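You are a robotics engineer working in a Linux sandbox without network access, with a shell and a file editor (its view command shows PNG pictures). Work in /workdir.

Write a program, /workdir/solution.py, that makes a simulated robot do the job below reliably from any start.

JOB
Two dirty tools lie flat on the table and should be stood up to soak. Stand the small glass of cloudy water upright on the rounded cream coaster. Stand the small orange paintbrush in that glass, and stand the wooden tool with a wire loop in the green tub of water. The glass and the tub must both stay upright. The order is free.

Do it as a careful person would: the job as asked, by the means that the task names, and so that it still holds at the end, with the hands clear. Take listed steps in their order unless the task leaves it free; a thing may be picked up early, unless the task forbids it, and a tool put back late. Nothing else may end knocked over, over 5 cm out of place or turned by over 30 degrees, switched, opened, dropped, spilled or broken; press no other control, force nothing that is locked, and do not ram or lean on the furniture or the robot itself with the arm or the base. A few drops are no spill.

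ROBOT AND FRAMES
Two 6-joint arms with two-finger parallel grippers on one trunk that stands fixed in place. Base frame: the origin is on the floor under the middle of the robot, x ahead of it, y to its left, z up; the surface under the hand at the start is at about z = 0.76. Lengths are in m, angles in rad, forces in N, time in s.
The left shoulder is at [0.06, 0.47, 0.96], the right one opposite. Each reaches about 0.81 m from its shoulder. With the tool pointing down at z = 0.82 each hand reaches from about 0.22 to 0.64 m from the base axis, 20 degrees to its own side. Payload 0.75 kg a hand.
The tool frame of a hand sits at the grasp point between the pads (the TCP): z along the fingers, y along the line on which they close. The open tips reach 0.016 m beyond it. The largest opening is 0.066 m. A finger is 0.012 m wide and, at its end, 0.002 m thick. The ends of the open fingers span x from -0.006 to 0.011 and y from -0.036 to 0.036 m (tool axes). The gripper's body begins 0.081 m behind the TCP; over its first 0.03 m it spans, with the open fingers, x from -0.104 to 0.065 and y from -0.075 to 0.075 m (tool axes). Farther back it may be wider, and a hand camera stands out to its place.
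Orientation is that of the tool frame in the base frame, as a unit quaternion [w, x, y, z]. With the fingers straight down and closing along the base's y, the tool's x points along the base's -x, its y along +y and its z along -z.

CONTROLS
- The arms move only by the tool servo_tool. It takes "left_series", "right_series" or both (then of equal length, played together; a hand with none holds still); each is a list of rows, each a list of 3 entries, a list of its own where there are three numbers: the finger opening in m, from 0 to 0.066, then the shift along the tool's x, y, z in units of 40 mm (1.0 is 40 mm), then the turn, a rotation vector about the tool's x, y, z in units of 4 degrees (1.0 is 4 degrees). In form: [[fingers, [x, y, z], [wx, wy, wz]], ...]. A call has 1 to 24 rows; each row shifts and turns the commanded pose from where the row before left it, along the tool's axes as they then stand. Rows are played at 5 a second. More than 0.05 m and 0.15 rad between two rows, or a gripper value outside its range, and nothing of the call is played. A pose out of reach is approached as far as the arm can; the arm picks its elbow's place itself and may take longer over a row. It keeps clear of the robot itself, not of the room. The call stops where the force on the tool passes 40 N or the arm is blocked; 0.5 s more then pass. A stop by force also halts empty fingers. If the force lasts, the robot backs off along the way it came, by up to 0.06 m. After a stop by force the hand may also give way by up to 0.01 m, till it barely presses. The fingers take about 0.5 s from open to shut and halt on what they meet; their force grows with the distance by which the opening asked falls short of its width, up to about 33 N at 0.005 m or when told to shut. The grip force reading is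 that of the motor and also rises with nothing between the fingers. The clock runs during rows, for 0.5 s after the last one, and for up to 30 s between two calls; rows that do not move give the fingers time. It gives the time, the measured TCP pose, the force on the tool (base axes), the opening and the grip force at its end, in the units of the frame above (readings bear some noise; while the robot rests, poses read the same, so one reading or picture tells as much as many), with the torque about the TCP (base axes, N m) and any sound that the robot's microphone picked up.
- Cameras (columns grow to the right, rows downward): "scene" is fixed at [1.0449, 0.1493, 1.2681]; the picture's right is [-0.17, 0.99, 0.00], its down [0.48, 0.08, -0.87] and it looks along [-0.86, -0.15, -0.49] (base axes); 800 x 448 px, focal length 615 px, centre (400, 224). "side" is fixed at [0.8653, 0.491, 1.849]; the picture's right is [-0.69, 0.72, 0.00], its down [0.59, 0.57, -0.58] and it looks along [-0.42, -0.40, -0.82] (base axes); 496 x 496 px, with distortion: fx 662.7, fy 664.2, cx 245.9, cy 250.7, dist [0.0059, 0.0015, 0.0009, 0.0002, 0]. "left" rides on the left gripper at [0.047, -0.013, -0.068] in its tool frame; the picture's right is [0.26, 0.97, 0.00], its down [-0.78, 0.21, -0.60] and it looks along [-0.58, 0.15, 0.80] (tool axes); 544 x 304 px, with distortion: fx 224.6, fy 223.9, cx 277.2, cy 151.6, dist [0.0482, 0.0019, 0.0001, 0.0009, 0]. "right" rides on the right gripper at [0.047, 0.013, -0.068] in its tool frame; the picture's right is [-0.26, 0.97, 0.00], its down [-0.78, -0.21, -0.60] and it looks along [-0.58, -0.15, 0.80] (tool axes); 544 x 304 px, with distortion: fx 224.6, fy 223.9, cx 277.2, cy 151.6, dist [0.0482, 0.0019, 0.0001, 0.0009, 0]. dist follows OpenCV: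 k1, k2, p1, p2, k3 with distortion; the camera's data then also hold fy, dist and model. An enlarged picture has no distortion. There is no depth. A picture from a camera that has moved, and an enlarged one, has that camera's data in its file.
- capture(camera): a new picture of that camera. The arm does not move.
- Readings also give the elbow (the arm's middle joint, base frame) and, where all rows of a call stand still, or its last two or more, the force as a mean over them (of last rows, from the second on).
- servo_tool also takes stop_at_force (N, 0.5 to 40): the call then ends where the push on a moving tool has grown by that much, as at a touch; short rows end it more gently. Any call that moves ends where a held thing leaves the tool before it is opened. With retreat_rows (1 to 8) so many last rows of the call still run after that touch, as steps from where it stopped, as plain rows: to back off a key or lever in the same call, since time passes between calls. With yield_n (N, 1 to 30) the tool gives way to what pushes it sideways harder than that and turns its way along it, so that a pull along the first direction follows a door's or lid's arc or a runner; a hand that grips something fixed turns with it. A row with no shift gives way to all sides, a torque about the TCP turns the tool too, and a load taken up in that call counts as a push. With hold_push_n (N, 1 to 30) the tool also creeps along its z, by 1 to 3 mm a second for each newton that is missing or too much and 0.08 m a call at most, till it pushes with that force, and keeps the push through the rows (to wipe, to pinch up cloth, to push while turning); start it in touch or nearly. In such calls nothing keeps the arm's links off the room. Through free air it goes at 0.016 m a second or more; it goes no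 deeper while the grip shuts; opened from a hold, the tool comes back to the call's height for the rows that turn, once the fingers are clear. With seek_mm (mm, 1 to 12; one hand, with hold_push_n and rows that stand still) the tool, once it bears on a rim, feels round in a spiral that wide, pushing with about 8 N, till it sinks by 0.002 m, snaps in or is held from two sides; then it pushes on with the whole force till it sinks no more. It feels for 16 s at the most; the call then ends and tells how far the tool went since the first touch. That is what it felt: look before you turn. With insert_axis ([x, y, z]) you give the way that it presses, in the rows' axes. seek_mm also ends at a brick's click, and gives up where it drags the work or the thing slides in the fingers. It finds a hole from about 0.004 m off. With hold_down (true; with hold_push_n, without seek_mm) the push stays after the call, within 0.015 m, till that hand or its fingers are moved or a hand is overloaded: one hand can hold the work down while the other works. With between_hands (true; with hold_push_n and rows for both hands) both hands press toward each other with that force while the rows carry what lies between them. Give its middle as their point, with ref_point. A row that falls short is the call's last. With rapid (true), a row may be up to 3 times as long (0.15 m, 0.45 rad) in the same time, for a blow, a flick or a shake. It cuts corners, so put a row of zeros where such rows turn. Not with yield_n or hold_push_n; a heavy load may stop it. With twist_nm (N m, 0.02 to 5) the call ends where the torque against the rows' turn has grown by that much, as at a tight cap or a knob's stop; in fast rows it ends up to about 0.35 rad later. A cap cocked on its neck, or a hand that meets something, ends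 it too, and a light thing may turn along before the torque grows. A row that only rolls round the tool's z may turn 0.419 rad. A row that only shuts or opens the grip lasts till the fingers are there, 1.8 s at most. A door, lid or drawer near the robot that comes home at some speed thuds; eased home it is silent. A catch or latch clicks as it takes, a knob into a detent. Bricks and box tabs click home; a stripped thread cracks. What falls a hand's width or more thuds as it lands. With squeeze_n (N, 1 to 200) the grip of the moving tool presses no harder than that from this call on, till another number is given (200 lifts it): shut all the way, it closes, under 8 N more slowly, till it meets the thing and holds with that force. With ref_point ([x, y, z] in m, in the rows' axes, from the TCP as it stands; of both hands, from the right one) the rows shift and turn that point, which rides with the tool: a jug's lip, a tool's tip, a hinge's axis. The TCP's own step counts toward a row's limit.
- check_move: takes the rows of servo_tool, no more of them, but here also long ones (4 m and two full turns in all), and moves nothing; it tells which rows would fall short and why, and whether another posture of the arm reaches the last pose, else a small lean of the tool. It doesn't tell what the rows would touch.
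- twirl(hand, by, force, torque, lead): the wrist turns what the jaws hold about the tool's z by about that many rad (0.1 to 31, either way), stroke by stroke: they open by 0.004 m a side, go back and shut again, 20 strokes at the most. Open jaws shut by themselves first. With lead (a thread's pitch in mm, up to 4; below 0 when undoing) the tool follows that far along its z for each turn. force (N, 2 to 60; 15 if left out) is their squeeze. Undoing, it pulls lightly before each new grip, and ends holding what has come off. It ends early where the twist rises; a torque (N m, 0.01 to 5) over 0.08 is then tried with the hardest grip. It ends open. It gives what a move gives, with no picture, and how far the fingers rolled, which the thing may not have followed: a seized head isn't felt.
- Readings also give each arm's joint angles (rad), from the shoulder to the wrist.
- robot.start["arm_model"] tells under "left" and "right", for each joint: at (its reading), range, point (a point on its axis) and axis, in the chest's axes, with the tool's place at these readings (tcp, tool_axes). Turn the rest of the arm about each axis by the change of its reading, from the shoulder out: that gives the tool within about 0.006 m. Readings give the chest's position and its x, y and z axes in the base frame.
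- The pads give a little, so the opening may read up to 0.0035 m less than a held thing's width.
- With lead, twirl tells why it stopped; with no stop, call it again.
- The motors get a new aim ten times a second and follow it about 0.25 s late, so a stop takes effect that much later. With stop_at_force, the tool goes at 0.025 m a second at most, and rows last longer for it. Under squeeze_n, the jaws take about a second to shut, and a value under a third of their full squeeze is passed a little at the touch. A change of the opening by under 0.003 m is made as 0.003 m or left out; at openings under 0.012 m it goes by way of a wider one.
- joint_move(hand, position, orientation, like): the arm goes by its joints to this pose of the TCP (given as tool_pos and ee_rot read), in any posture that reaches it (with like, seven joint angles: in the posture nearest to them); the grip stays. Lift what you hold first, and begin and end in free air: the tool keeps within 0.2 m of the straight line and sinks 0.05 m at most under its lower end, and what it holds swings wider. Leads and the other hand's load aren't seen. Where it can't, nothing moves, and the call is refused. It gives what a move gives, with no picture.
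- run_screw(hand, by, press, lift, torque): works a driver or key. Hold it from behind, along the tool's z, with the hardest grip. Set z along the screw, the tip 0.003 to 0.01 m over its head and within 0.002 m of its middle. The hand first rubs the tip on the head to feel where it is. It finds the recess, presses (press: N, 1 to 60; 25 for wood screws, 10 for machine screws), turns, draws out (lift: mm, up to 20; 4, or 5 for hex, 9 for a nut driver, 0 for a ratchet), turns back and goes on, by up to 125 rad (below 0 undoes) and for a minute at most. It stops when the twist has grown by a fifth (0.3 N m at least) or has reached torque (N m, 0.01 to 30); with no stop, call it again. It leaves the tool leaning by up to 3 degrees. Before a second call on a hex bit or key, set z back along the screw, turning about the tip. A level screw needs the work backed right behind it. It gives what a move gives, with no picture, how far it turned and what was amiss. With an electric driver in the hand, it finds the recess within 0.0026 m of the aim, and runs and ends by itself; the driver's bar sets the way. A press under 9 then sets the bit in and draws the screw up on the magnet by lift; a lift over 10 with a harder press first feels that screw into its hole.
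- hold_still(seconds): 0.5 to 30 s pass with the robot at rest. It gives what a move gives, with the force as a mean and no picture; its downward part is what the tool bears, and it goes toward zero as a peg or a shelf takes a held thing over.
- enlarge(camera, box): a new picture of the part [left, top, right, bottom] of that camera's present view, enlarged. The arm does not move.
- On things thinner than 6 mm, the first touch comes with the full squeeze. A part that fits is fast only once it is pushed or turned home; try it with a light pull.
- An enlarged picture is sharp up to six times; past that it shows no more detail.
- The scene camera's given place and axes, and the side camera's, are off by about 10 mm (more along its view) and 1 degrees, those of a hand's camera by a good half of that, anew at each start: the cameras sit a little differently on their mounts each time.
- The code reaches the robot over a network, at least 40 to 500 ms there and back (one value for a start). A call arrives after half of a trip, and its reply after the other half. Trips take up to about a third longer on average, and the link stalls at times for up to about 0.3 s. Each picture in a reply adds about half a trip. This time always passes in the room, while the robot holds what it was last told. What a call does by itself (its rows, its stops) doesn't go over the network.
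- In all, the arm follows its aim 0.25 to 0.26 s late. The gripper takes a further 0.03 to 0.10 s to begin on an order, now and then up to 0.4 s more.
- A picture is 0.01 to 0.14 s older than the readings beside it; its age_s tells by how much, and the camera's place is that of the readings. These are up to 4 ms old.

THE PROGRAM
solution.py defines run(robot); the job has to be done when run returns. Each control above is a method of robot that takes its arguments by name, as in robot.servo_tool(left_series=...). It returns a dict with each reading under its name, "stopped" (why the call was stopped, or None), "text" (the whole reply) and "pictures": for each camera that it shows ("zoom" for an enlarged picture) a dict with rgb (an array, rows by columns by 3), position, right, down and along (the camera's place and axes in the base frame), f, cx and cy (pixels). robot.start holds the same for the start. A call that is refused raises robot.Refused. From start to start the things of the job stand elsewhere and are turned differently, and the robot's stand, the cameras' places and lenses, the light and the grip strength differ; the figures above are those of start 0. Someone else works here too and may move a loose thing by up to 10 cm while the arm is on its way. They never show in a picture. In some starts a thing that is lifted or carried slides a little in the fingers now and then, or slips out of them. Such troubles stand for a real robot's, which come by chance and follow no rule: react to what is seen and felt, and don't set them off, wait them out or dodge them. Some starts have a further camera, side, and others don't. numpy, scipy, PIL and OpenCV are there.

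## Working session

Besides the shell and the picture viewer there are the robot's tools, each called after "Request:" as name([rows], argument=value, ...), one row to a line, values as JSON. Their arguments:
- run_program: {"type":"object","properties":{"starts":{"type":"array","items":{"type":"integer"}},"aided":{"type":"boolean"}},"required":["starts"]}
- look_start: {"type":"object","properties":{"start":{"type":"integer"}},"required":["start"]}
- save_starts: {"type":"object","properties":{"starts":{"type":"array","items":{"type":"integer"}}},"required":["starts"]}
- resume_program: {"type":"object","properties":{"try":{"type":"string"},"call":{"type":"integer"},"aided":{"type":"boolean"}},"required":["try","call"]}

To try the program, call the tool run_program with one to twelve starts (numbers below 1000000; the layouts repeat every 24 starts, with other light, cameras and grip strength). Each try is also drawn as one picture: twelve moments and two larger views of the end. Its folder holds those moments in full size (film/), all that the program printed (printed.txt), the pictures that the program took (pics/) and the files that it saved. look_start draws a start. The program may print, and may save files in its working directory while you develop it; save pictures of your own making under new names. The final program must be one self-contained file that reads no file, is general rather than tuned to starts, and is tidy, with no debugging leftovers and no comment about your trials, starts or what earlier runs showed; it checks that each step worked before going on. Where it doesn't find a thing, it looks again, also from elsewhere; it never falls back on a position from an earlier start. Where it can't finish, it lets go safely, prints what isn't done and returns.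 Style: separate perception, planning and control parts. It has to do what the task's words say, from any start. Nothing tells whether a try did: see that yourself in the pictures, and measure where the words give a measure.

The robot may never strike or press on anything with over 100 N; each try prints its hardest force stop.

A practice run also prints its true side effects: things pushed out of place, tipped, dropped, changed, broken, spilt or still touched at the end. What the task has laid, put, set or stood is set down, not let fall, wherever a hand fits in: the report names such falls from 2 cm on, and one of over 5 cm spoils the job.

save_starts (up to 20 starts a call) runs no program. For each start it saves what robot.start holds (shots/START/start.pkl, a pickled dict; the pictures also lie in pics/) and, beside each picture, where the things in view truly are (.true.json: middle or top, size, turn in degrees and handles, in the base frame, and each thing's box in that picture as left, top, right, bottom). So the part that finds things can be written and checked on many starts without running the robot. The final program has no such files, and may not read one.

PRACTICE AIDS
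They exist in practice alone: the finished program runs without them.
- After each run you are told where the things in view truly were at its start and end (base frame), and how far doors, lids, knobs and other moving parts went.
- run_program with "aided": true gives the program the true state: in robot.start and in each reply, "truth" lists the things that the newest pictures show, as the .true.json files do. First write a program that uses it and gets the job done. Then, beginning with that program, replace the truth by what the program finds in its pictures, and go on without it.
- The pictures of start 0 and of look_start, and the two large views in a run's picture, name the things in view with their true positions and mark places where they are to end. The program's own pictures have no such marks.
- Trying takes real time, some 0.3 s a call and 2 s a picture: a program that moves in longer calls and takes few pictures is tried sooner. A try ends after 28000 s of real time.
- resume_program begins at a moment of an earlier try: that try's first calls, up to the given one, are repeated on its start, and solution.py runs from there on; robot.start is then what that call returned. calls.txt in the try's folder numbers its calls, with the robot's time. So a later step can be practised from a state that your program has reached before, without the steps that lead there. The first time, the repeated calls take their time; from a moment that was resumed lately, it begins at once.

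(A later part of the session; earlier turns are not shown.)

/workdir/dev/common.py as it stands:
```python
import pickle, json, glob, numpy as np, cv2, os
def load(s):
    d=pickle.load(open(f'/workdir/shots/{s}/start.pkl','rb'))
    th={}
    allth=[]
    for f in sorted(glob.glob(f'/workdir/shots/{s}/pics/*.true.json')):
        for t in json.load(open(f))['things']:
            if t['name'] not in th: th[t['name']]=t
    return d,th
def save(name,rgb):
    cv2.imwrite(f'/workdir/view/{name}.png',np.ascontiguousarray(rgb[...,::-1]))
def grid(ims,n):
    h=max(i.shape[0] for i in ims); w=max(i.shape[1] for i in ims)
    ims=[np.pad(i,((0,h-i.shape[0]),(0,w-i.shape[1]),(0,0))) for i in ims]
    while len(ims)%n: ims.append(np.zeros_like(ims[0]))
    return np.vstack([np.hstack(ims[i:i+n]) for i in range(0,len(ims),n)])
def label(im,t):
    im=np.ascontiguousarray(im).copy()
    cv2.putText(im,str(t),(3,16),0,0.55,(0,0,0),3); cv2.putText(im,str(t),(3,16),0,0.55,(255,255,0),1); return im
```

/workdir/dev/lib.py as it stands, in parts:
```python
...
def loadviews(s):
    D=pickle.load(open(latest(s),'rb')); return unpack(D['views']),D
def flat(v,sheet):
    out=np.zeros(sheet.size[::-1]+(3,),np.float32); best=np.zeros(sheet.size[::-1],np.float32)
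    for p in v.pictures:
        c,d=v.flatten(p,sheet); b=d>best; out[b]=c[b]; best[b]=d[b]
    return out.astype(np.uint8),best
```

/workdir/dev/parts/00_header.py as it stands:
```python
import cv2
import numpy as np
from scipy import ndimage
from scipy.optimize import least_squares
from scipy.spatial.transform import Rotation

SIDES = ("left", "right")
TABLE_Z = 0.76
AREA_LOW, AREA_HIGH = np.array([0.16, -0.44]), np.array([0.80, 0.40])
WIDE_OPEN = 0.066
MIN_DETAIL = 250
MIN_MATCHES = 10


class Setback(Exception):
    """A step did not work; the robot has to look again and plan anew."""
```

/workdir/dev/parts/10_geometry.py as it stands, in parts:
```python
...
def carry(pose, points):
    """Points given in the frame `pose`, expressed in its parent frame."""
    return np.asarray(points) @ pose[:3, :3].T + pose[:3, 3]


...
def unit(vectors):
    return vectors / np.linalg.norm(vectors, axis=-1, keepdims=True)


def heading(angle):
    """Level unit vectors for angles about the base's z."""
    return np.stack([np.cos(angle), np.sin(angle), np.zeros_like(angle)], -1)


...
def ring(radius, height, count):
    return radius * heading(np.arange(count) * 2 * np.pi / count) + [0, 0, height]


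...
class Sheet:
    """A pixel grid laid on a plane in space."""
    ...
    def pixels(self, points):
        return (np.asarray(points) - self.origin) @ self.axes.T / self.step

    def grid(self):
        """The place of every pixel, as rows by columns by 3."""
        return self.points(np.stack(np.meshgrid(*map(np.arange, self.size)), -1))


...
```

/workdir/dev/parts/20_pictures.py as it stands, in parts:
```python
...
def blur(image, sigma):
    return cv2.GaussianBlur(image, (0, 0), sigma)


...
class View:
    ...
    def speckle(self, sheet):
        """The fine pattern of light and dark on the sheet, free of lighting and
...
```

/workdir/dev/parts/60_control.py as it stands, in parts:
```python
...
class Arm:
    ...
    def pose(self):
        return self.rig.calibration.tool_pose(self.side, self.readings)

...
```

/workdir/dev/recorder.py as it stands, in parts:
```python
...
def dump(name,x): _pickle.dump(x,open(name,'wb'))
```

View /workdir/view/t.png

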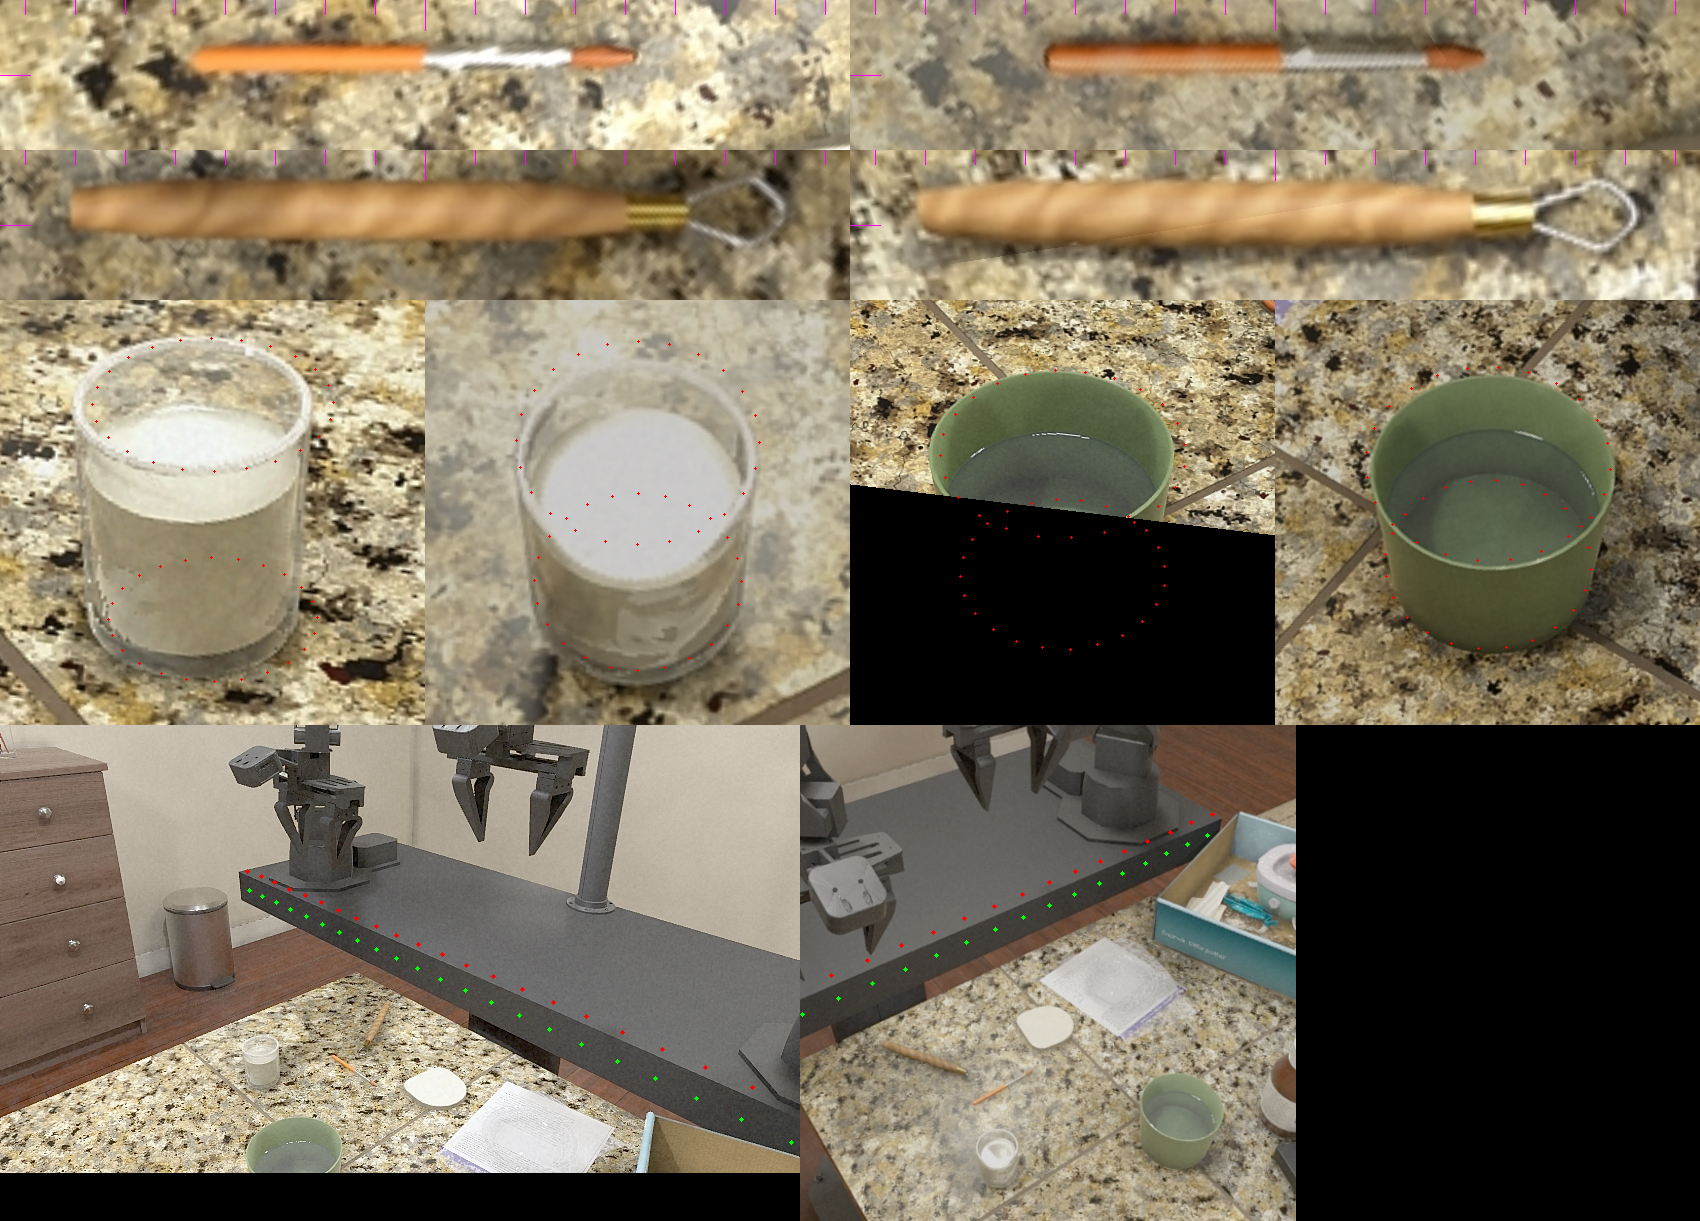

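```bash
cd /workdir/dev; cat > parts/15_bodies.py <<'E'
# =============================================================================
# The things and the robot's own shape
# =============================================================================

@dataclass(frozen=True)
class Kind:
    """A thing of the job, seen as a cylinder. A vessel's axis runs up from its foot,
    a tool's from its dirty end to the end of its handle."""
    name: str
    length: float
    radius: float
    grips: tuple = ()       # where along the axis it may be held
    floor: float = 0.0      # a vessel's inner floor over its foot
    foot_radius: float = 0.0


GLASS = Kind("glass", 0.050, 0.0225, grips=(0.031,), floor=0.005, foot_radius=0.0205)
TUB = Kind("tub", 0.065, 0.045, floor=0.004, foot_radius=0.039)
COASTER = Kind("coaster", 0.008, 0.036, foot_radius=0.036)
BRUSH = Kind("paintbrush", 0.087, 0.0027, grips=(0.072, 0.050))
LOOP_TOOL = Kind("wire loop tool", 0.144, 0.006, grips=(0.115, 0.078))
TOOLS = (BRUSH, LOOP_TOOL)
GOALS = {GLASS: COASTER, LOOP_TOOL: TUB, BRUSH: GLASS}


@dataclass
class Thing:
    """A thing at its place, in the base frame or, if it is held, in the tool frame."""
    kind: Kind
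    base: np.ndarray
    axis: np.ndarray

    def at(self, distance):
        return self.base + np.multiply.outer(distance, self.axis)

    @property
    def middle(self):
        return self.at(self.kind.length / 2)

    def carried(self, pose):
        return Thing(self.kind, carry(pose, self.base), pose[:3, :3] @ self.axis)

    def distance(self, points):
        offset = points - self.middle
        along = offset @ self.axis
        across = np.sqrt(np.maximum(np.einsum("...i,...i", offset, offset) - along ** 2, 0))
        return box_distance(across - self.kind.radius, abs(along) - self.kind.length / 2)

    def surface(self):
        """Points on the cylinder."""
        first = unit(np.cross(self.axis, np.eye(3)[np.argmin(abs(self.axis))]))
        slim = self.kind in TOOLS
        hoop = ring(self.kind.radius, 0, 3 if slim else 12) @ [first, np.cross(self.axis, first), self.axis]
        return (self.at(np.linspace(0, self.kind.length, 7 if slim else 2))[:, None] + hoop).reshape(-1, 3)


def box_distance(*beyond):
    """The signed distance from a box, given how far a point lies beyond each pair of faces."""
    beyond = np.array(beyond)
    return np.linalg.norm(np.maximum(beyond, 0), axis=0) + np.minimum(beyond.max(0), 0)


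# Parts of a hand, each between two cross-sections (z, x from, x to, y from, y to).
FINGERTIP, FINGERTIP_HALF_WIDTH = 0.016, 0.005
FINGER_PARTS = [((FINGERTIP, -0.005, 0.005, 0, 0.002), (-0.040, -0.027, 0.027, 0, 0.024)),
                ((-0.040, -0.027, 0.027, 0, 0.024), (-0.081, -0.020, 0.020, 0, 0.028))]
BODY_PARTS = [((-0.078, -0.025, 0.025, -0.076, 0.076), (-0.112, -0.035, 0.035, -0.076, 0.076)),
              ((-0.112, -0.032, 0.032, -0.03, 0.03), (-0.235, -0.035, 0.035, -0.035, 0.035)),
              ((-0.096, -0.102, -0.055, -0.025, 0.025), (-0.150, -0.108, -0.03, -0.025, 0.025))]
CAMERA_PART = ((-0.066, 0.035, 0.06, -0.028, 0.028), (-0.096, 0.03, 0.068, -0.028, 0.028))


def part_points(part, spacing):
    """Points along the outlines of a part's cross-sections, at most `spacing` apart."""
    ends = np.array(part)
    points = []
    for z, x0, x1, y0, y1 in np.linspace(*ends, 1 + int(np.ceil(np.ptp(ends[:, 0]) / spacing))):
        xs, ys = (np.linspace(a, b, 1 + int(np.ceil((b - a) / spacing))) for a, b in ((x0, x1), (y0, y1)))
        points += [(x, y, z) for x in xs for y in ys if x in (x0, x1) or y in (y0, y1)]
    return np.array(points)


def finger_points(opening, spacing):
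    """The points of each part of both fingers."""
    return [(part_points(part, spacing) + [0, opening / 2, 0]) * [1, sign, 1]
            for part in FINGER_PARTS for sign in (1, -1)]
E
sed -i 's/^import cv2$/from dataclasses import dataclass\n\nimport cv2/' parts/00_header.py
cat > parts/35_clutter.py <<'E'
class Clutter:
    """What else stands on the table. All space counts as taken that no view has
    looked through onto the table's speckle."""

    CELL, TALLEST = 0.008, 0.15
    SLAB_FRONT, SLAB_TOP = 0.17, 0.83

    def __init__(self, views, things):
        fine = Sheet.level(AREA_LOW, AREA_HIGH, TABLE_Z, 0.001)
        self.sheet = Sheet.level(AREA_LOW, AREA_HIGH, TABLE_Z, self.CELL)
        cells = self.sheet.grid()
        levels = np.arange(0, 0.3, self.CELL)
        patterns = [view.speckle(fine)[0] for view in views]
        total = sum(patterns)
        free = np.zeros((len(levels),) + cells.shape[:2], bool)
        for view, pattern in zip(views, patterns):
            bare = self._bare(pattern, total - pattern)
            eye = view.pose[:3, 3]
            for layer, level in zip(free, levels[levels < self.TALLEST]):
                beyond = eye + (cells - eye) * (eye[2] - TABLE_Z) / (eye[2] - TABLE_Z - level)
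                layer |= cv2.remap(bare, fine.pixels(beyond).astype(np.float32), None, cv2.INTER_NEAREST) > 0
        top = np.zeros(cells.shape[:2], np.uint8)
        outline = cv2.boxPoints(cv2.minAreaRect(np.argwhere(ndimage.binary_opening(free[0], iterations=2))[:, ::-1]))
        cv2.fillConvexPoly(top, np.round(outline).astype(np.int32), 1)
        covered = (top > 0) & ~free[0]
        for thing in things:
            covered &= thing.distance(cells) > 0.014
        covered = ndimage.binary_opening(covered, np.ones((3, 3)))
        taken = np.logical_and.accumulate(~free, 0) & covered & (levels < self.TALLEST)[:, None, None]
        self.field = (ndimage.distance_transform_edt(~taken) - 0.5) * self.CELL
        self.room = ndimage.distance_transform_edt(np.pad((top > 0) & ~covered, 1))[1:-1, 1:-1] * self.CELL

    @staticmethod
    def _bare(pattern, others):
        power = blur(pattern * pattern, 4)
        agreement = blur(pattern * others, 4) / np.sqrt(power * blur(others * others, 4) + 1e-9)
        alike = agreement > 0.6
        typical = np.percentile(power[alike], 60) if alike.any() else 0
        return ndimage.binary_opening(alike & (power > 0.15 * typical), iterations=3).astype(np.uint8)

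    def distance(self, points):
        """From points to the clutter or to the slab that the arms stand on."""
        cols, rows = np.moveaxis(self.sheet.pixels(points), -1, 0)
        height = (points[..., 2] - TABLE_Z) / self.CELL
        clutter = ndimage.map_coordinates(self.field, [height, rows, cols], order=1, mode="nearest")
        return np.minimum(clutter, box_distance(points[..., 0] - self.SLAB_FRONT, points[..., 2] - self.SLAB_TOP))

    def room_at(self, points):
        """How far points lie inside the bare part of the table top."""
        return ndimage.map_coordinates(self.room, np.moveaxis(self.sheet.pixels(points), -1, 0)[::-1], order=1)
E
cat >> lib.py <<'E'
NAMES={'small glass':GLASS,'round clay coaster':COASTER,'small paintbrush':BRUSH,'wire loop tool':LOOP_TOOL,'clay reclaim tub':TUB}
def true_things(T):
    out={}
    for n,k in NAMES.items():
        t=T[n]; c=np.array(t['centre'])
        if k in TOOLS:
            ax=-heading(np.radians(t['yaw'])); c[2]=TABLE_Z+k.radius; out[k]=Thing(k,c-ax*k.length/2,ax)
        else: out[k]=Thing(k,np.r_[c[:2],t['foot_top_z'][0]],np.array([0,0,1.]))
    return out
def clutter_pic(c):
    H=((c.field<0).sum(0)*c.CELL); im=cv2.applyColorMap(np.clip(H/0.15*255,0,255).astype(np.uint8),cv2.COLORMAP_JET)[...,::-1].copy()
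    im[H==0]=60; im[c.room>0]=200
    return cv2.resize(im,None,fx=4,fy=4,interpolation=cv2.INTER_NEAREST)
E
python3 - <<'E'
from lib import *
import time
vs,D=loadviews(3); th=true_things(D['truth']); t=time.time(); c=Clutter(vs,th.values()); print(time.time()-t)
pickle.dump(c.__dict__,open('clutter3.pkl','wb'))
fine=Sheet.level(AREA_LOW,AREA_HIGH,TABLE_Z,0.001); ps=[v.speckle(fine)[0] for v in vs]; tot=sum(ps); ims=[clutter_pic(c)]
for i in (0,1,2,3,4,6,9):
    b=c._bare(ps[i],tot-ps[i]); im=flat(vs[i],fine)[0]; im[b>0,2]=255; ims.append(cv2.resize(im,None,fx=.5,fy=.5,interpolation=cv2.INTER_AREA))
save('t',grid(ims,4))
E
```

```text
2.0172839164733887
```

View /workdir/view/t.png

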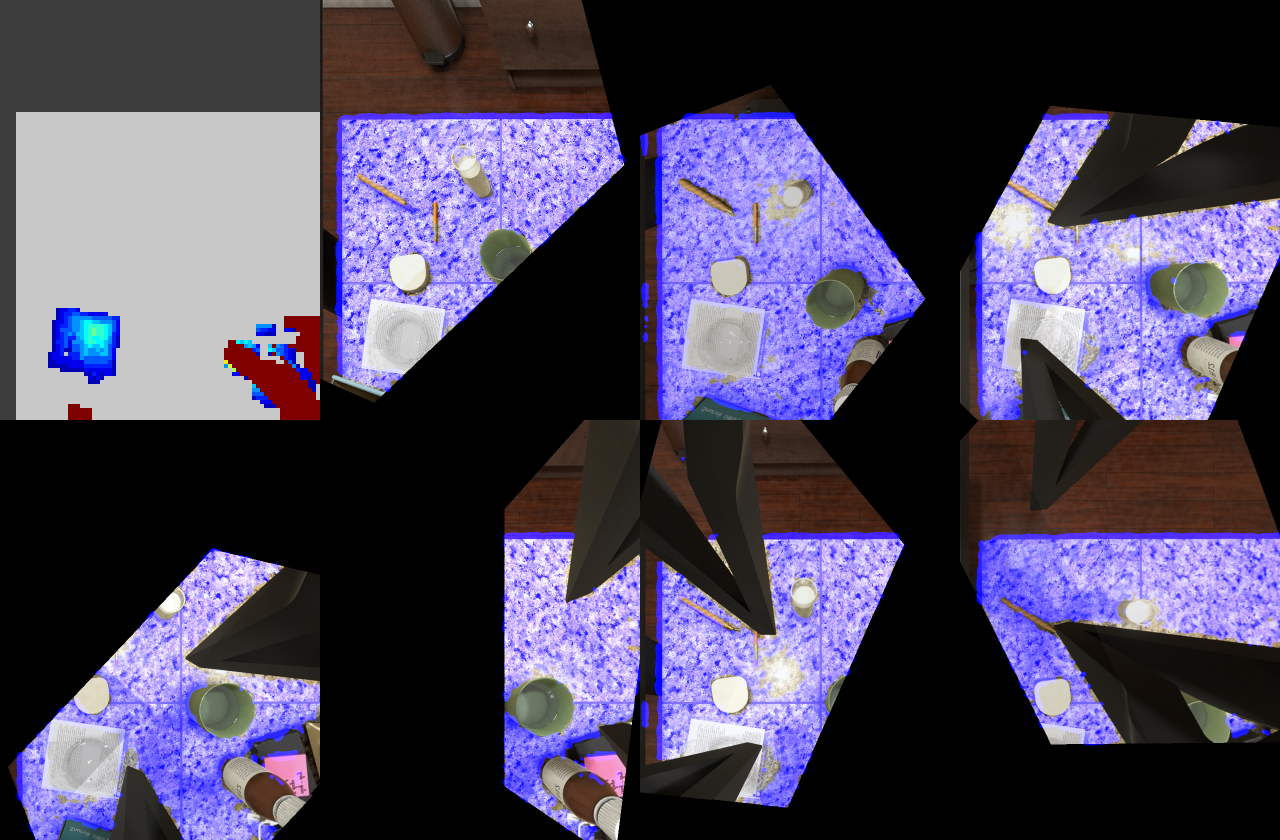

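```bash
cd /workdir/dev; ls; wc -l parts/*.py; cat parts/00_header.py parts/10_geometry.py parts/15_bodies.py
```

```text
a1.py
a2.py
a3.py
a4.py
build.sh
clutter3.pkl
common.py
e1.py
e2.py
e3.py
e4.py
explib.py
kin0.pkl
kin2.pkl
kin4.pkl
lib.py
parts
recorder.py
   18 parts/00_header.py
  157 parts/10_geometry.py
   86 parts/15_bodies.py
  216 parts/20_pictures.py
   50 parts/35_clutter.py
  124 parts/60_control.py
  651 total
from dataclasses import dataclass

import cv2
import numpy as np
from scipy import ndimage
from scipy.optimize import least_squares
from scipy.spatial.transform import Rotation

SIDES = ("left", "right")
TABLE_Z = 0.76
AREA_LOW, AREA_HIGH = np.array([0.16, -0.44]), np.array([0.80, 0.40])
WIDE_OPEN = 0.066
MIN_DETAIL = 250
MIN_MATCHES = 10


class Setback(Exception):
    """A step did not work; the robot has to look again and plan anew."""
# =============================================================================
# Geometry
# =============================================================================

def rigid(rotation, position):
    """A 4x4 pose from a rotation matrix and a position."""
    pose = np.eye(4)
    pose[:3, :3], pose[:3, 3] = rotation, position
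    return pose


def carry(pose, points):
    """Points given in the frame `pose`, expressed in its parent frame."""
    return np.asarray(points) @ pose[:3, :3].T + pose[:3, 3]


def nudged(pose, change):
    """`pose` shifted by change[:3] and turned about its own origin by change[3:]."""
    return rigid(cv2.Rodrigues(np.array(change[3:6], float))[0] @ pose[:3, :3],
                 pose[:3, 3] + change[:3])


def pose_change(old, new):
    """The inverse of `nudged`: the shift and rotation vector from old to new."""
    turn = Rotation.from_matrix(new[:3, :3] @ old[:3, :3].T).as_rotvec()
    return np.r_[new[:3, 3] - old[:3, 3], turn]


def unit(vectors):
    return vectors / np.linalg.norm(vectors, axis=-1, keepdims=True)


def heading(angle):
    """Level unit vectors for angles about the base's z."""
    return np.stack([np.cos(angle), np.sin(angle), np.zeros_like(angle)], -1)


def wrap(angle):
    return (angle + np.pi) % (2 * np.pi) - np.pi


def ring(radius, height, count):
    return radius * heading(np.arange(count) * 2 * np.pi / count) + [0, 0, height]


def lattice(*axes):
    """Every combination of the values along the given axes, one to a row."""
    return np.stack(np.meshgrid(*axes, indexing="ij"), -1).reshape(-1, len(axes))


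class Sheet:
    """A pixel grid laid on a plane in space."""

    def __init__(self, origin, col_axis, row_axis, size, step):
        self.origin, self.step = np.array(origin, float), step
        self.axes = np.array([col_axis, row_axis], float)
        self.size = tuple(int(round(side / step)) for side in size)

    @classmethod
    def level(cls, low, high, z, step):
        """The level rectangle between two corners; columns along x, rows along y."""
        return cls([low[0], low[1], z], [1, 0, 0], [0, 1, 0], np.subtract(high, low)[:2], step)

    def points(self, pixels):
        return self.origin + self.step * np.asarray(pixels) @ self.axes

    def pixels(self, points):
        return (np.asarray(points) - self.origin) @ self.axes.T / self.step

    def grid(self):
        """The place of every pixel, as rows by columns by 3."""
        return self.points(np.stack(np.meshgrid(*map(np.arange, self.size)), -1))


def about(axis, angles):
    """Rotation matrices about the base's y (axis 1) or z (axis 2)."""
    angles = np.asarray(angles, float)
    i, j = (axis + 1) % 3, (axis + 2) % 3
    matrix = np.zeros(angles.shape + (3, 3))
    matrix[..., axis, axis] = 1
    matrix[..., i, i] = matrix[..., j, j] = np.cos(angles)
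    matrix[..., j, i], matrix[..., i, j] = np.sin(angles), -np.sin(angles)
    return matrix


def stance_axes(stance):
    """The tool's axes for stances. A stance is (x, y, z, azimuth, tilt): the jaws
    close along a level line, the hand's camera faces the azimuth, and the fingers
    lean that way from straight down by the tilt."""
    stance = np.asarray(stance)
    return about(2, stance[..., 3]) @ about(1, np.pi - stance[..., 4])


def stance_pose(stance):
    return rigid(stance_axes(stance), stance[:3])


class Kinematics:
    """One arm: a turret, a shoulder, an elbow and a spherical wrist."""

    REAL_JOINTS = [0, 1, 3, 4, 5, 6]

    def __init__(self, model, chest):
        points, angles = np.array(model["point"]), model["at"]
        self.sense = np.sign(model["axis"][0][2])
        self.shoulder = points[1] + np.round(chest, 3)
        upper = points[3] - points[1]
        self.upper = np.linalg.norm(upper)
        self.crook = np.arctan2(np.hypot(*upper[:2]), upper[2]) - angles[1]
        self.fore = np.linalg.norm(points[5] - points[3])
        self.hand = np.linalg.norm(model["tcp"] - points[5])
        self.limits = np.array(model["range"])[self.REAL_JOINTS]
        # One posture throughout: the elbow bent and up, the wrist never straight or flipped.
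        self.limits[2, 0], self.limits[3], self.limits[4, 0] = self.crook + 0.2, (-1.9, 1.9), 0.2

    def chain(self, joints):
        """The elbow, the wrist and the tool's axes for joint angles."""
        turret, lift, bend, roll, pitch, twist = np.moveaxis(np.asarray(joints), -1, 0)
        plane = about(2, self.sense * turret)
        elbow = self.shoulder + self.upper * (plane @ about(1, lift + self.crook))[..., 2]
        forearm = plane @ about(1, lift + bend)
        axes = forearm @ about(2, self.sense * roll) @ about(1, pitch) @ about(2, self.sense * twist)
        return elbow, elbow + self.fore * forearm[..., 2], axes

    def pose(self, joints):
        _, wrist, axes = self.chain(joints)
        return rigid(axes, wrist + self.hand * axes[:, 2])

    def joints(self, stances):
        """The joint angles for stances, and by how much they stay inside their limits."""
        stances = np.asarray(stances, float)
        axes = stance_axes(stances)
        x, y, z = np.moveaxis(stances[..., :3] - self.hand * axes[..., 2] - self.shoulder, -1, 0)
        cosine = (x * x + y * y + z * z - self.upper ** 2 - self.fore ** 2) / (2 * self.upper * self.fore)
        bend = np.arccos(np.clip(cosine, -1, 1))
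        lift = (np.arctan2(np.hypot(x, y), z)
                - np.arctan2(self.fore * np.sin(bend), self.upper + self.fore * np.cos(bend)))
        turret = np.arctan2(y, x)
        rest = np.swapaxes(about(2, turret) @ about(1, lift + bend), -1, -2) @ axes
        joints = np.stack([self.sense * turret, lift - self.crook, bend + self.crook,
                           self.sense * np.arctan2(rest[..., 1, 2], rest[..., 0, 2]),
                           np.arccos(np.clip(rest[..., 2, 2], -1, 1)),
                           self.sense * np.arctan2(rest[..., 2, 1], -rest[..., 2, 0])], -1)
        return joints, np.minimum(joints - self.limits[:, 0], self.limits[:, 1] - joints).min(-1)

    def bearing(self, points):
        """The azimuth of points as seen from the shoulder."""
        offset = np.asarray(points)[..., :2] - self.shoulder[:2]
        return np.arctan2(offset[..., 1], offset[..., 0])

    def unwound(self, stances):
        """Stances with their azimuth within half a turn of the arm's own direction,
        so that going evenly from one to another never overwinds the wrist."""
        stances = np.array(stances, float)
        bearing = self.bearing(stances)
        stances[..., 3] = bearing + wrap(stances[..., 3] - bearing)
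        return stances
# =============================================================================
# The things and the robot's own shape
# =============================================================================

@dataclass(frozen=True)
class Kind:
    """A thing of the job, seen as a cylinder. A vessel's axis runs up from its foot,
    a tool's from its dirty end to the end of its handle."""
    name: str
    length: float
    radius: float
    grips: tuple = ()       # where along the axis it may be held
    floor: float = 0.0      # a vessel's inner floor over its foot
    foot_radius: float = 0.0


GLASS = Kind("glass", 0.050, 0.0225, grips=(0.031,), floor=0.005, foot_radius=0.0205)
TUB = Kind("tub", 0.065, 0.045, floor=0.004, foot_radius=0.039)
COASTER = Kind("coaster", 0.008, 0.036, foot_radius=0.036)
BRUSH = Kind("paintbrush", 0.087, 0.0027, grips=(0.072, 0.050))
LOOP_TOOL = Kind("wire loop tool", 0.144, 0.006, grips=(0.115, 0.078))
TOOLS = (BRUSH, LOOP_TOOL)
GOALS = {GLASS: COASTER, LOOP_TOOL: TUB, BRUSH: GLASS}


@dataclass
class Thing:
    """A thing at its place, in the base frame or, if it is held, in the tool frame."""
    kind: Kind
    base: np.ndarray
    axis: np.ndarray

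    def at(self, distance):
        return self.base + np.multiply.outer(distance, self.axis)

    @property
    def middle(self):
        return self.at(self.kind.length / 2)

    def carried(self, pose):
        return Thing(self.kind, carry(pose, self.base), pose[:3, :3] @ self.axis)

    def distance(self, points):
        offset = points - self.middle
        along = offset @ self.axis
        across = np.sqrt(np.maximum(np.einsum("...i,...i", offset, offset) - along ** 2, 0))
        return box_distance(across - self.kind.radius, abs(along) - self.kind.length / 2)

    def surface(self):
        """Points on the cylinder."""
        first = unit(np.cross(self.axis, np.eye(3)[np.argmin(abs(self.axis))]))
        slim = self.kind in TOOLS
        hoop = ring(self.kind.radius, 0, 3 if slim else 12) @ [first, np.cross(self.axis, first), self.axis]
        return (self.at(np.linspace(0, self.kind.length, 7 if slim else 2))[:, None] + hoop).reshape(-1, 3)


def box_distance(*beyond):
    """The signed distance from a box, given how far a point lies beyond each pair of faces."""
    beyond = np.array(beyond)
    return np.linalg.norm(np.maximum(beyond, 0), axis=0) + np.minimum(beyond.max(0), 0)


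# Parts of a hand, each between two cross-sections (z, x from, x to, y from, y to).
FINGERTIP, FINGERTIP_HALF_WIDTH = 0.016, 0.005
FINGER_PARTS = [((FINGERTIP, -0.005, 0.005, 0, 0.002), (-0.040, -0.027, 0.027, 0, 0.024)),
                ((-0.040, -0.027, 0.027, 0, 0.024), (-0.081, -0.020, 0.020, 0, 0.028))]
BODY_PARTS = [((-0.078, -0.025, 0.025, -0.076, 0.076), (-0.112, -0.035, 0.035, -0.076, 0.076)),
              ((-0.112, -0.032, 0.032, -0.03, 0.03), (-0.235, -0.035, 0.035, -0.035, 0.035)),
              ((-0.096, -0.102, -0.055, -0.025, 0.025), (-0.150, -0.108, -0.03, -0.025, 0.025))]
CAMERA_PART = ((-0.066, 0.035, 0.06, -0.028, 0.028), (-0.096, 0.03, 0.068, -0.028, 0.028))


def part_points(part, spacing):
    """Points along the outlines of a part's cross-sections, at most `spacing` apart."""
    ends = np.array(part)
    points = []
    for z, x0, x1, y0, y1 in np.linspace(*ends, 1 + int(np.ceil(np.ptp(ends[:, 0]) / spacing))):
        xs, ys = (np.linspace(a, b, 1 + int(np.ceil((b - a) / spacing))) for a, b in ((x0, x1), (y0, y1)))
        points += [(x, y, z) for x in xs for y in ys if x in (x0, x1) or y in (y0, y1)]
    return np.array(points)


def finger_points(opening, spacing):
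    """The points of each part of both fingers."""
    return [(part_points(part, spacing) + [0, opening / 2, 0]) * [1, sign, 1]
            for part in FINGER_PARTS for sign in (1, -1)]
```

```bash
cd /workdir/dev; cat parts/20_pictures.py parts/35_clutter.py
```

```text
# =============================================================================
# Perception: pictures, and calibration on the speckle of the table top
# =============================================================================

def blur(image, sigma):
    return cv2.GaussianBlur(image, (0, 0), sigma)


def local_mean(image, weight, sigma):
    """A Gaussian mean of `image` that counts each pixel by `weight`."""
    if image.ndim == 3:
        return blur(image * weight[..., None], sigma) / (blur(weight, sigma)[..., None] + 1e-6)
    return blur(image * weight, sigma) / (blur(weight, sigma) + 1e-6)


def told_pose(data):
    """The pose of a camera as its picture's data give it."""
    axes = np.array([data["right"], data["down"], data["along"]]).T
    return rigid(Rotation.from_matrix(axes).as_matrix(), data["position"])


def zoom_boxes(lens, points, detail):
    """Overlapping parts of a camera's view that, enlarged, show the points (given in
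    its frame) with about `detail` pixels per metre."""
    size = np.array(lens["rgb"].shape[1::-1], float)
    points = points[points[:, 2] > 0.02]
    spots = lens["f"] * points[:, :2] / points[:, 2:] + [lens["cx"], lens["cy"]]
    shown = ((spots > 0) & (spots < size)).all(1)
    if shown.sum() < 3:
        return []
    low, high = np.maximum(spots[shown].min(0) - 4, 0), np.minimum(spots[shown].max(0) + 4, size)
    tile = size / np.clip(detail * np.median(points[shown, 2]) / lens["f"], 1, 6)
    counts = np.maximum(np.ceil((high - low) / tile - 0.25), 1).astype(int)
    tile = (high - low) / (counts - 0.15 * (counts - 1))
    corners = low + 0.85 * tile * lattice(range(counts[0]), range(counts[1]))
    return [[*corner.tolist(), *np.minimum(corner + tile, size).tolist()] for corner in corners
            if ((spots[shown] > corner) & (spots[shown] < corner + tile)).all(1).any()]


class Picture:
    """An undistorted picture with its lens."""

    def __init__(self, data):
        self.rgb = np.ascontiguousarray(data["rgb"][..., :3])
        self.lens = np.array([[data["f"], 0, data["cx"] - 0.5],
                              [0, data["f"], data["cy"] - 0.5], [0, 0, 1.0]])

    def pixels(self, points):
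        """Where points given in the camera's frame appear."""
        spots = points @ self.lens.T
        return spots[..., :2] / np.maximum(spots[..., 2:], 1e-6)


class View:
    """All the pictures that one camera took from one place."""

    def __init__(self, camera, told, joints):
        self.camera = camera
        self.told = told            # the camera's pose by the readings: x right, y down, z along
        self.pose = told            # its true pose, as far as known
        self.joints = joints        # the readings of both arms
        self.pictures = []

    def local(self, points):
        return (np.asarray(points) - self.pose[:3, 3]) @ self.pose[:3, :3]

    def flatten(self, picture, sheet):
        """A picture as if painted on the sheet: its colours, and its pixels per
        metre there (zero where it shows nothing of the sheet)."""
        to_camera = np.c_[self.pose[:3, :3].T @ sheet.axes.T * sheet.step, self.local(sheet.origin)]
        warp = picture.lens @ to_camera
        flags = cv2.INTER_LINEAR | cv2.WARP_INVERSE_MAP
        cols, rows = (np.arange(n, dtype=np.float32) for n in sheet.size)
        depth = to_camera[2, 0] * cols + to_camera[2, 1] * rows[:, None] + to_camera[2, 2]
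        inside = cv2.warpPerspective(np.full(picture.rgb.shape[:2], 255, np.uint8), warp,
                                     sheet.size, flags=flags) == 255
        inside &= depth > 0.02
        detail = np.sqrt(abs(np.linalg.det(warp)) / np.maximum(depth, 0.02) ** 3) / sheet.step
        colours = picture.rgb.astype(np.float32)
        excess = np.median(detail[inside]) * sheet.step if inside.any() else 0
        if excess > 1.3:
            colours = blur(colours, 0.4 * excess)
        colours = cv2.warpPerspective(colours, warp, sheet.size, flags=flags)
        return colours, (detail * inside).astype(np.float32)

    def speckle(self, sheet):
        """The fine pattern of light and dark on the sheet, free of lighting and
        exposure, and the pixels per metre with which it is seen."""
        pattern = np.zeros(sheet.size[::-1], np.float32)
        best = np.zeros_like(pattern)
        for picture in self.pictures:
            colours, detail = self.flatten(picture, sheet)
            seen = (detail > MIN_DETAIL).astype(np.float32)
            grey = local_mean(colours.mean(2), seen, max(0.0007 / sheet.step, 0.5))
            level = local_mean(grey, seen, 0.004 / sheet.step)
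            better = (detail > best) & (seen > 0)
            pattern[better] = np.clip((grey - level) / (level + 40), -0.35, 0.35)[better]
            best[better] = detail[better]
        return pattern, best


def match_speckle(pattern, seen, reference, known, sheet, reach, most=40):
    """Where patches of `pattern` lie in `reference`, no farther off than `reach`.
    Gives the two sets of places, without those that break the common warp."""
    half, reach = int(round(0.012 / sheet.step)), int(np.ceil(reach / sheet.step))
    box = (2 * half + 1,) * 2
    usable = cv2.erode((seen > 0).astype(np.uint8), np.ones(box), borderValue=0) > 0
    usable &= (cv2.blur(np.abs(pattern), box) > 0.02) & (known > 0)
    stride = max(half * 2 // 3, int(np.sqrt(usable.sum() / most)))
    here, there = [], []
    for row, col in np.argwhere(usable[::stride, ::stride]) * stride:
        top, left = max(row - half - reach, 0), max(col - half - reach, 0)
        window = reference[top:row + half + reach + 1, left:col + half + reach + 1]
        patch = pattern[row - half:row + half + 1, col - half:col + half + 1]
        fit = cv2.matchTemplate(window, patch, cv2.TM_CCOEFF_NORMED)
        _, peak, _, (c, r) = cv2.minMaxLoc(fit)
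        if peak > 0.5 and 0 < r < fit.shape[0] - 1 and 0 < c < fit.shape[1] - 1:
            here.append([col, row])
            there.append([left + half + c + summit(*fit[r, c - 1:c + 2]),
                          top + half + r + summit(*fit[r - 1:r + 2, c])])
    if len(here) < MIN_MATCHES:
        return None
    here, there = np.array(here, float), np.array(there, float)
    _, agree = cv2.findHomography(here, there, cv2.RANSAC, 1.5)
    if agree is None or agree.sum() < MIN_MATCHES:
        return None
    agree = agree.ravel() > 0
    return sheet.points(here[agree]), sheet.points(there[agree])


def summit(before, at, after):
    """How far from the middle one of three samples their parabola peaks."""
    return 0.5 * (after - before) / max(2 * at - before - after, 1e-6)


class Calibration:
    """What the readings miss: the zero of each joint, how each camera sits on its
    mount, and the robot's height over the table."""

    JOINT_SPREAD = [0.006, 0.006, 0.008, 0.04, 0.04, 0.04]
    HAND_CAMERA_SPREAD = [0.005] * 3 + [0.006] * 3
    FIXED_CAMERA_SPREAD = [0.012] * 3 + [0.015] * 3

    def __init__(self, kinematics, cameras):
        self.kinematics = kinematics
        spreads = {("joints", side): self.JOINT_SPREAD for side in SIDES}
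        for camera in cameras:
            spreads["mount", camera] = self.HAND_CAMERA_SPREAD if camera in SIDES else self.FIXED_CAMERA_SPREAD
        self.rows = {key: row for row, key in enumerate(spreads)}
        self.spread = np.r_[np.ravel(list(spreads.values())), 0.005]
        self.values = np.zeros_like(self.spread)

    def _part(self, kind, name):
        return self.values[:-1].reshape(-1, 6)[self.rows[kind, name]]

    def true_joints(self, side, readings):
        return readings + self._part("joints", side)

    def tool_pose(self, side, readings):
        pose = self.kinematics[side].pose(self.true_joints(side, readings))
        pose[2, 3] += self.values[-1]
        return pose

    def readings_for(self, side, stances):
        """What the joints read when the tool truly is at these stances."""
        joints, _ = self.kinematics[side].joints(np.asarray(stances) - [0, 0, self.values[-1], 0, 0])
        return joints - self._part("joints", side)

    def camera_pose(self, view):
        pose = view.told @ nudged(np.eye(4), self._part("mount", view.camera))
        if view.camera in SIDES:
            readings = view.joints[view.camera]
            told_tool = self.kinematics[view.camera].pose(readings)
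            pose = self.tool_pose(view.camera, readings) @ np.linalg.inv(told_tool) @ pose
        return pose

    def fit(self, views):
        """Adjusts everything until the views agree on the table's speckle. Gives the
        number of views of each camera that took part, and the angle left over."""
        for step, reach in ((0.002, 0.06), (0.001, 0.006)):
            links = self._link(views, Sheet.level(AREA_LOW, AREA_HIGH, TABLE_Z, step), reach)
            if not links:
                return {}, np.inf
            seer, other, ray, other_ray = (np.concatenate(part) for part in zip(*links))

            def misfit(values):
                self.values = values
                poses = np.array([self.camera_pose(view) for view in views])
                sight = np.einsum("nij,nj->ni", poses[other, :3, :3], other_ray)
                eye = poses[other, :3, 3]
                spots = eye + sight * (TABLE_Z - eye[:, 2:]) / np.minimum(sight[:, 2:], -1e-6)
                again = np.einsum("nji,nj->ni", poses[seer, :3, :3], spots - poses[seer, :3, 3])
                return np.r_[(unit(again) - ray).ravel() / 0.002, values / self.spread]

            for loss in ("soft_l1", "cauchy"):
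                result = least_squares(misfit, self.values, x_scale=self.spread, loss=loss, max_nfev=8)
                self.values = result.x
            for view in views:
                view.pose = self.camera_pose(view)
        errors = 0.002 * np.linalg.norm(result.fun[:3 * len(ray)].reshape(-1, 3), axis=1)
        cameras = [views[index].camera for index in np.unique(seer[errors < 0.002])]
        return {camera: cameras.count(camera) for camera in cameras}, np.median(errors)

    @staticmethod
    def _link(views, sheet, reach):
        """Pairs of rays with which two views see the same spot of the table."""
        speckles = [view.speckle(sheet) for view in views]
        links = []
        for i in range(len(views)):
            for j in range(i):
                spots = match_speckle(*speckles[i], *speckles[j], sheet, reach)
                if spots:
                    first, second = np.full(len(spots[0]), i), np.full(len(spots[0]), j)
                    rays = unit(views[i].local(spots[0])), unit(views[j].local(spots[1]))
                    links += [(first, second, *rays), (second, first, *rays[::-1])]
        return links
class Clutter:
    """What else stands on the table. All space counts as taken that no view has
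    looked through onto the table's speckle."""

    CELL, TALLEST = 0.008, 0.15
    SLAB_FRONT, SLAB_TOP = 0.17, 0.83

    def __init__(self, views, things):
        fine = Sheet.level(AREA_LOW, AREA_HIGH, TABLE_Z, 0.001)
        self.sheet = Sheet.level(AREA_LOW, AREA_HIGH, TABLE_Z, self.CELL)
        cells = self.sheet.grid()
        levels = np.arange(0, 0.3, self.CELL)
        patterns = [view.speckle(fine)[0] for view in views]
        total = sum(patterns)
        free = np.zeros((len(levels),) + cells.shape[:2], bool)
        for view, pattern in zip(views, patterns):
            bare = self._bare(pattern, total - pattern)
            eye = view.pose[:3, 3]
            for layer, level in zip(free, levels[levels < self.TALLEST]):
                beyond = eye + (cells - eye) * (eye[2] - TABLE_Z) / (eye[2] - TABLE_Z - level)
                layer |= cv2.remap(bare, fine.pixels(beyond).astype(np.float32), None, cv2.INTER_NEAREST) > 0
        top = np.zeros(cells.shape[:2], np.uint8)
        outline = cv2.boxPoints(cv2.minAreaRect(np.argwhere(ndimage.binary_opening(free[0], iterations=2))[:, ::-1]))
        cv2.fillConvexPoly(top, np.round(outline).astype(np.int32), 1)
        covered = (top > 0) & ~free[0]
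        for thing in things:
            covered &= thing.distance(cells) > 0.014
        covered = ndimage.binary_opening(covered, np.ones((3, 3)))
        taken = np.logical_and.accumulate(~free, 0) & covered & (levels < self.TALLEST)[:, None, None]
        self.field = (ndimage.distance_transform_edt(~taken) - 0.5) * self.CELL
        self.room = ndimage.distance_transform_edt(np.pad((top > 0) & ~covered, 1))[1:-1, 1:-1] * self.CELL

    @staticmethod
    def _bare(pattern, others):
        power = blur(pattern * pattern, 4)
        agreement = blur(pattern * others, 4) / np.sqrt(power * blur(others * others, 4) + 1e-9)
        alike = agreement > 0.6
        typical = np.percentile(power[alike], 60) if alike.any() else 0
        return ndimage.binary_opening(alike & (power > 0.15 * typical), iterations=3).astype(np.uint8)

    def distance(self, points):
        """From points to the clutter or to the slab that the arms stand on."""
        cols, rows = np.moveaxis(self.sheet.pixels(points), -1, 0)
        height = (points[..., 2] - TABLE_Z) / self.CELL
        clutter = ndimage.map_coordinates(self.field, [height, rows, cols], order=1, mode="nearest")
        return np.minimum(clutter, box_distance(points[..., 0] - self.SLAB_FRONT, points[..., 2] - self.SLAB_TOP))

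    def room_at(self, points):
        """How far points lie inside the bare part of the table top."""
        return ndimage.map_coordinates(self.room, np.moveaxis(self.sheet.pixels(points), -1, 0)[::-1], order=1)
```

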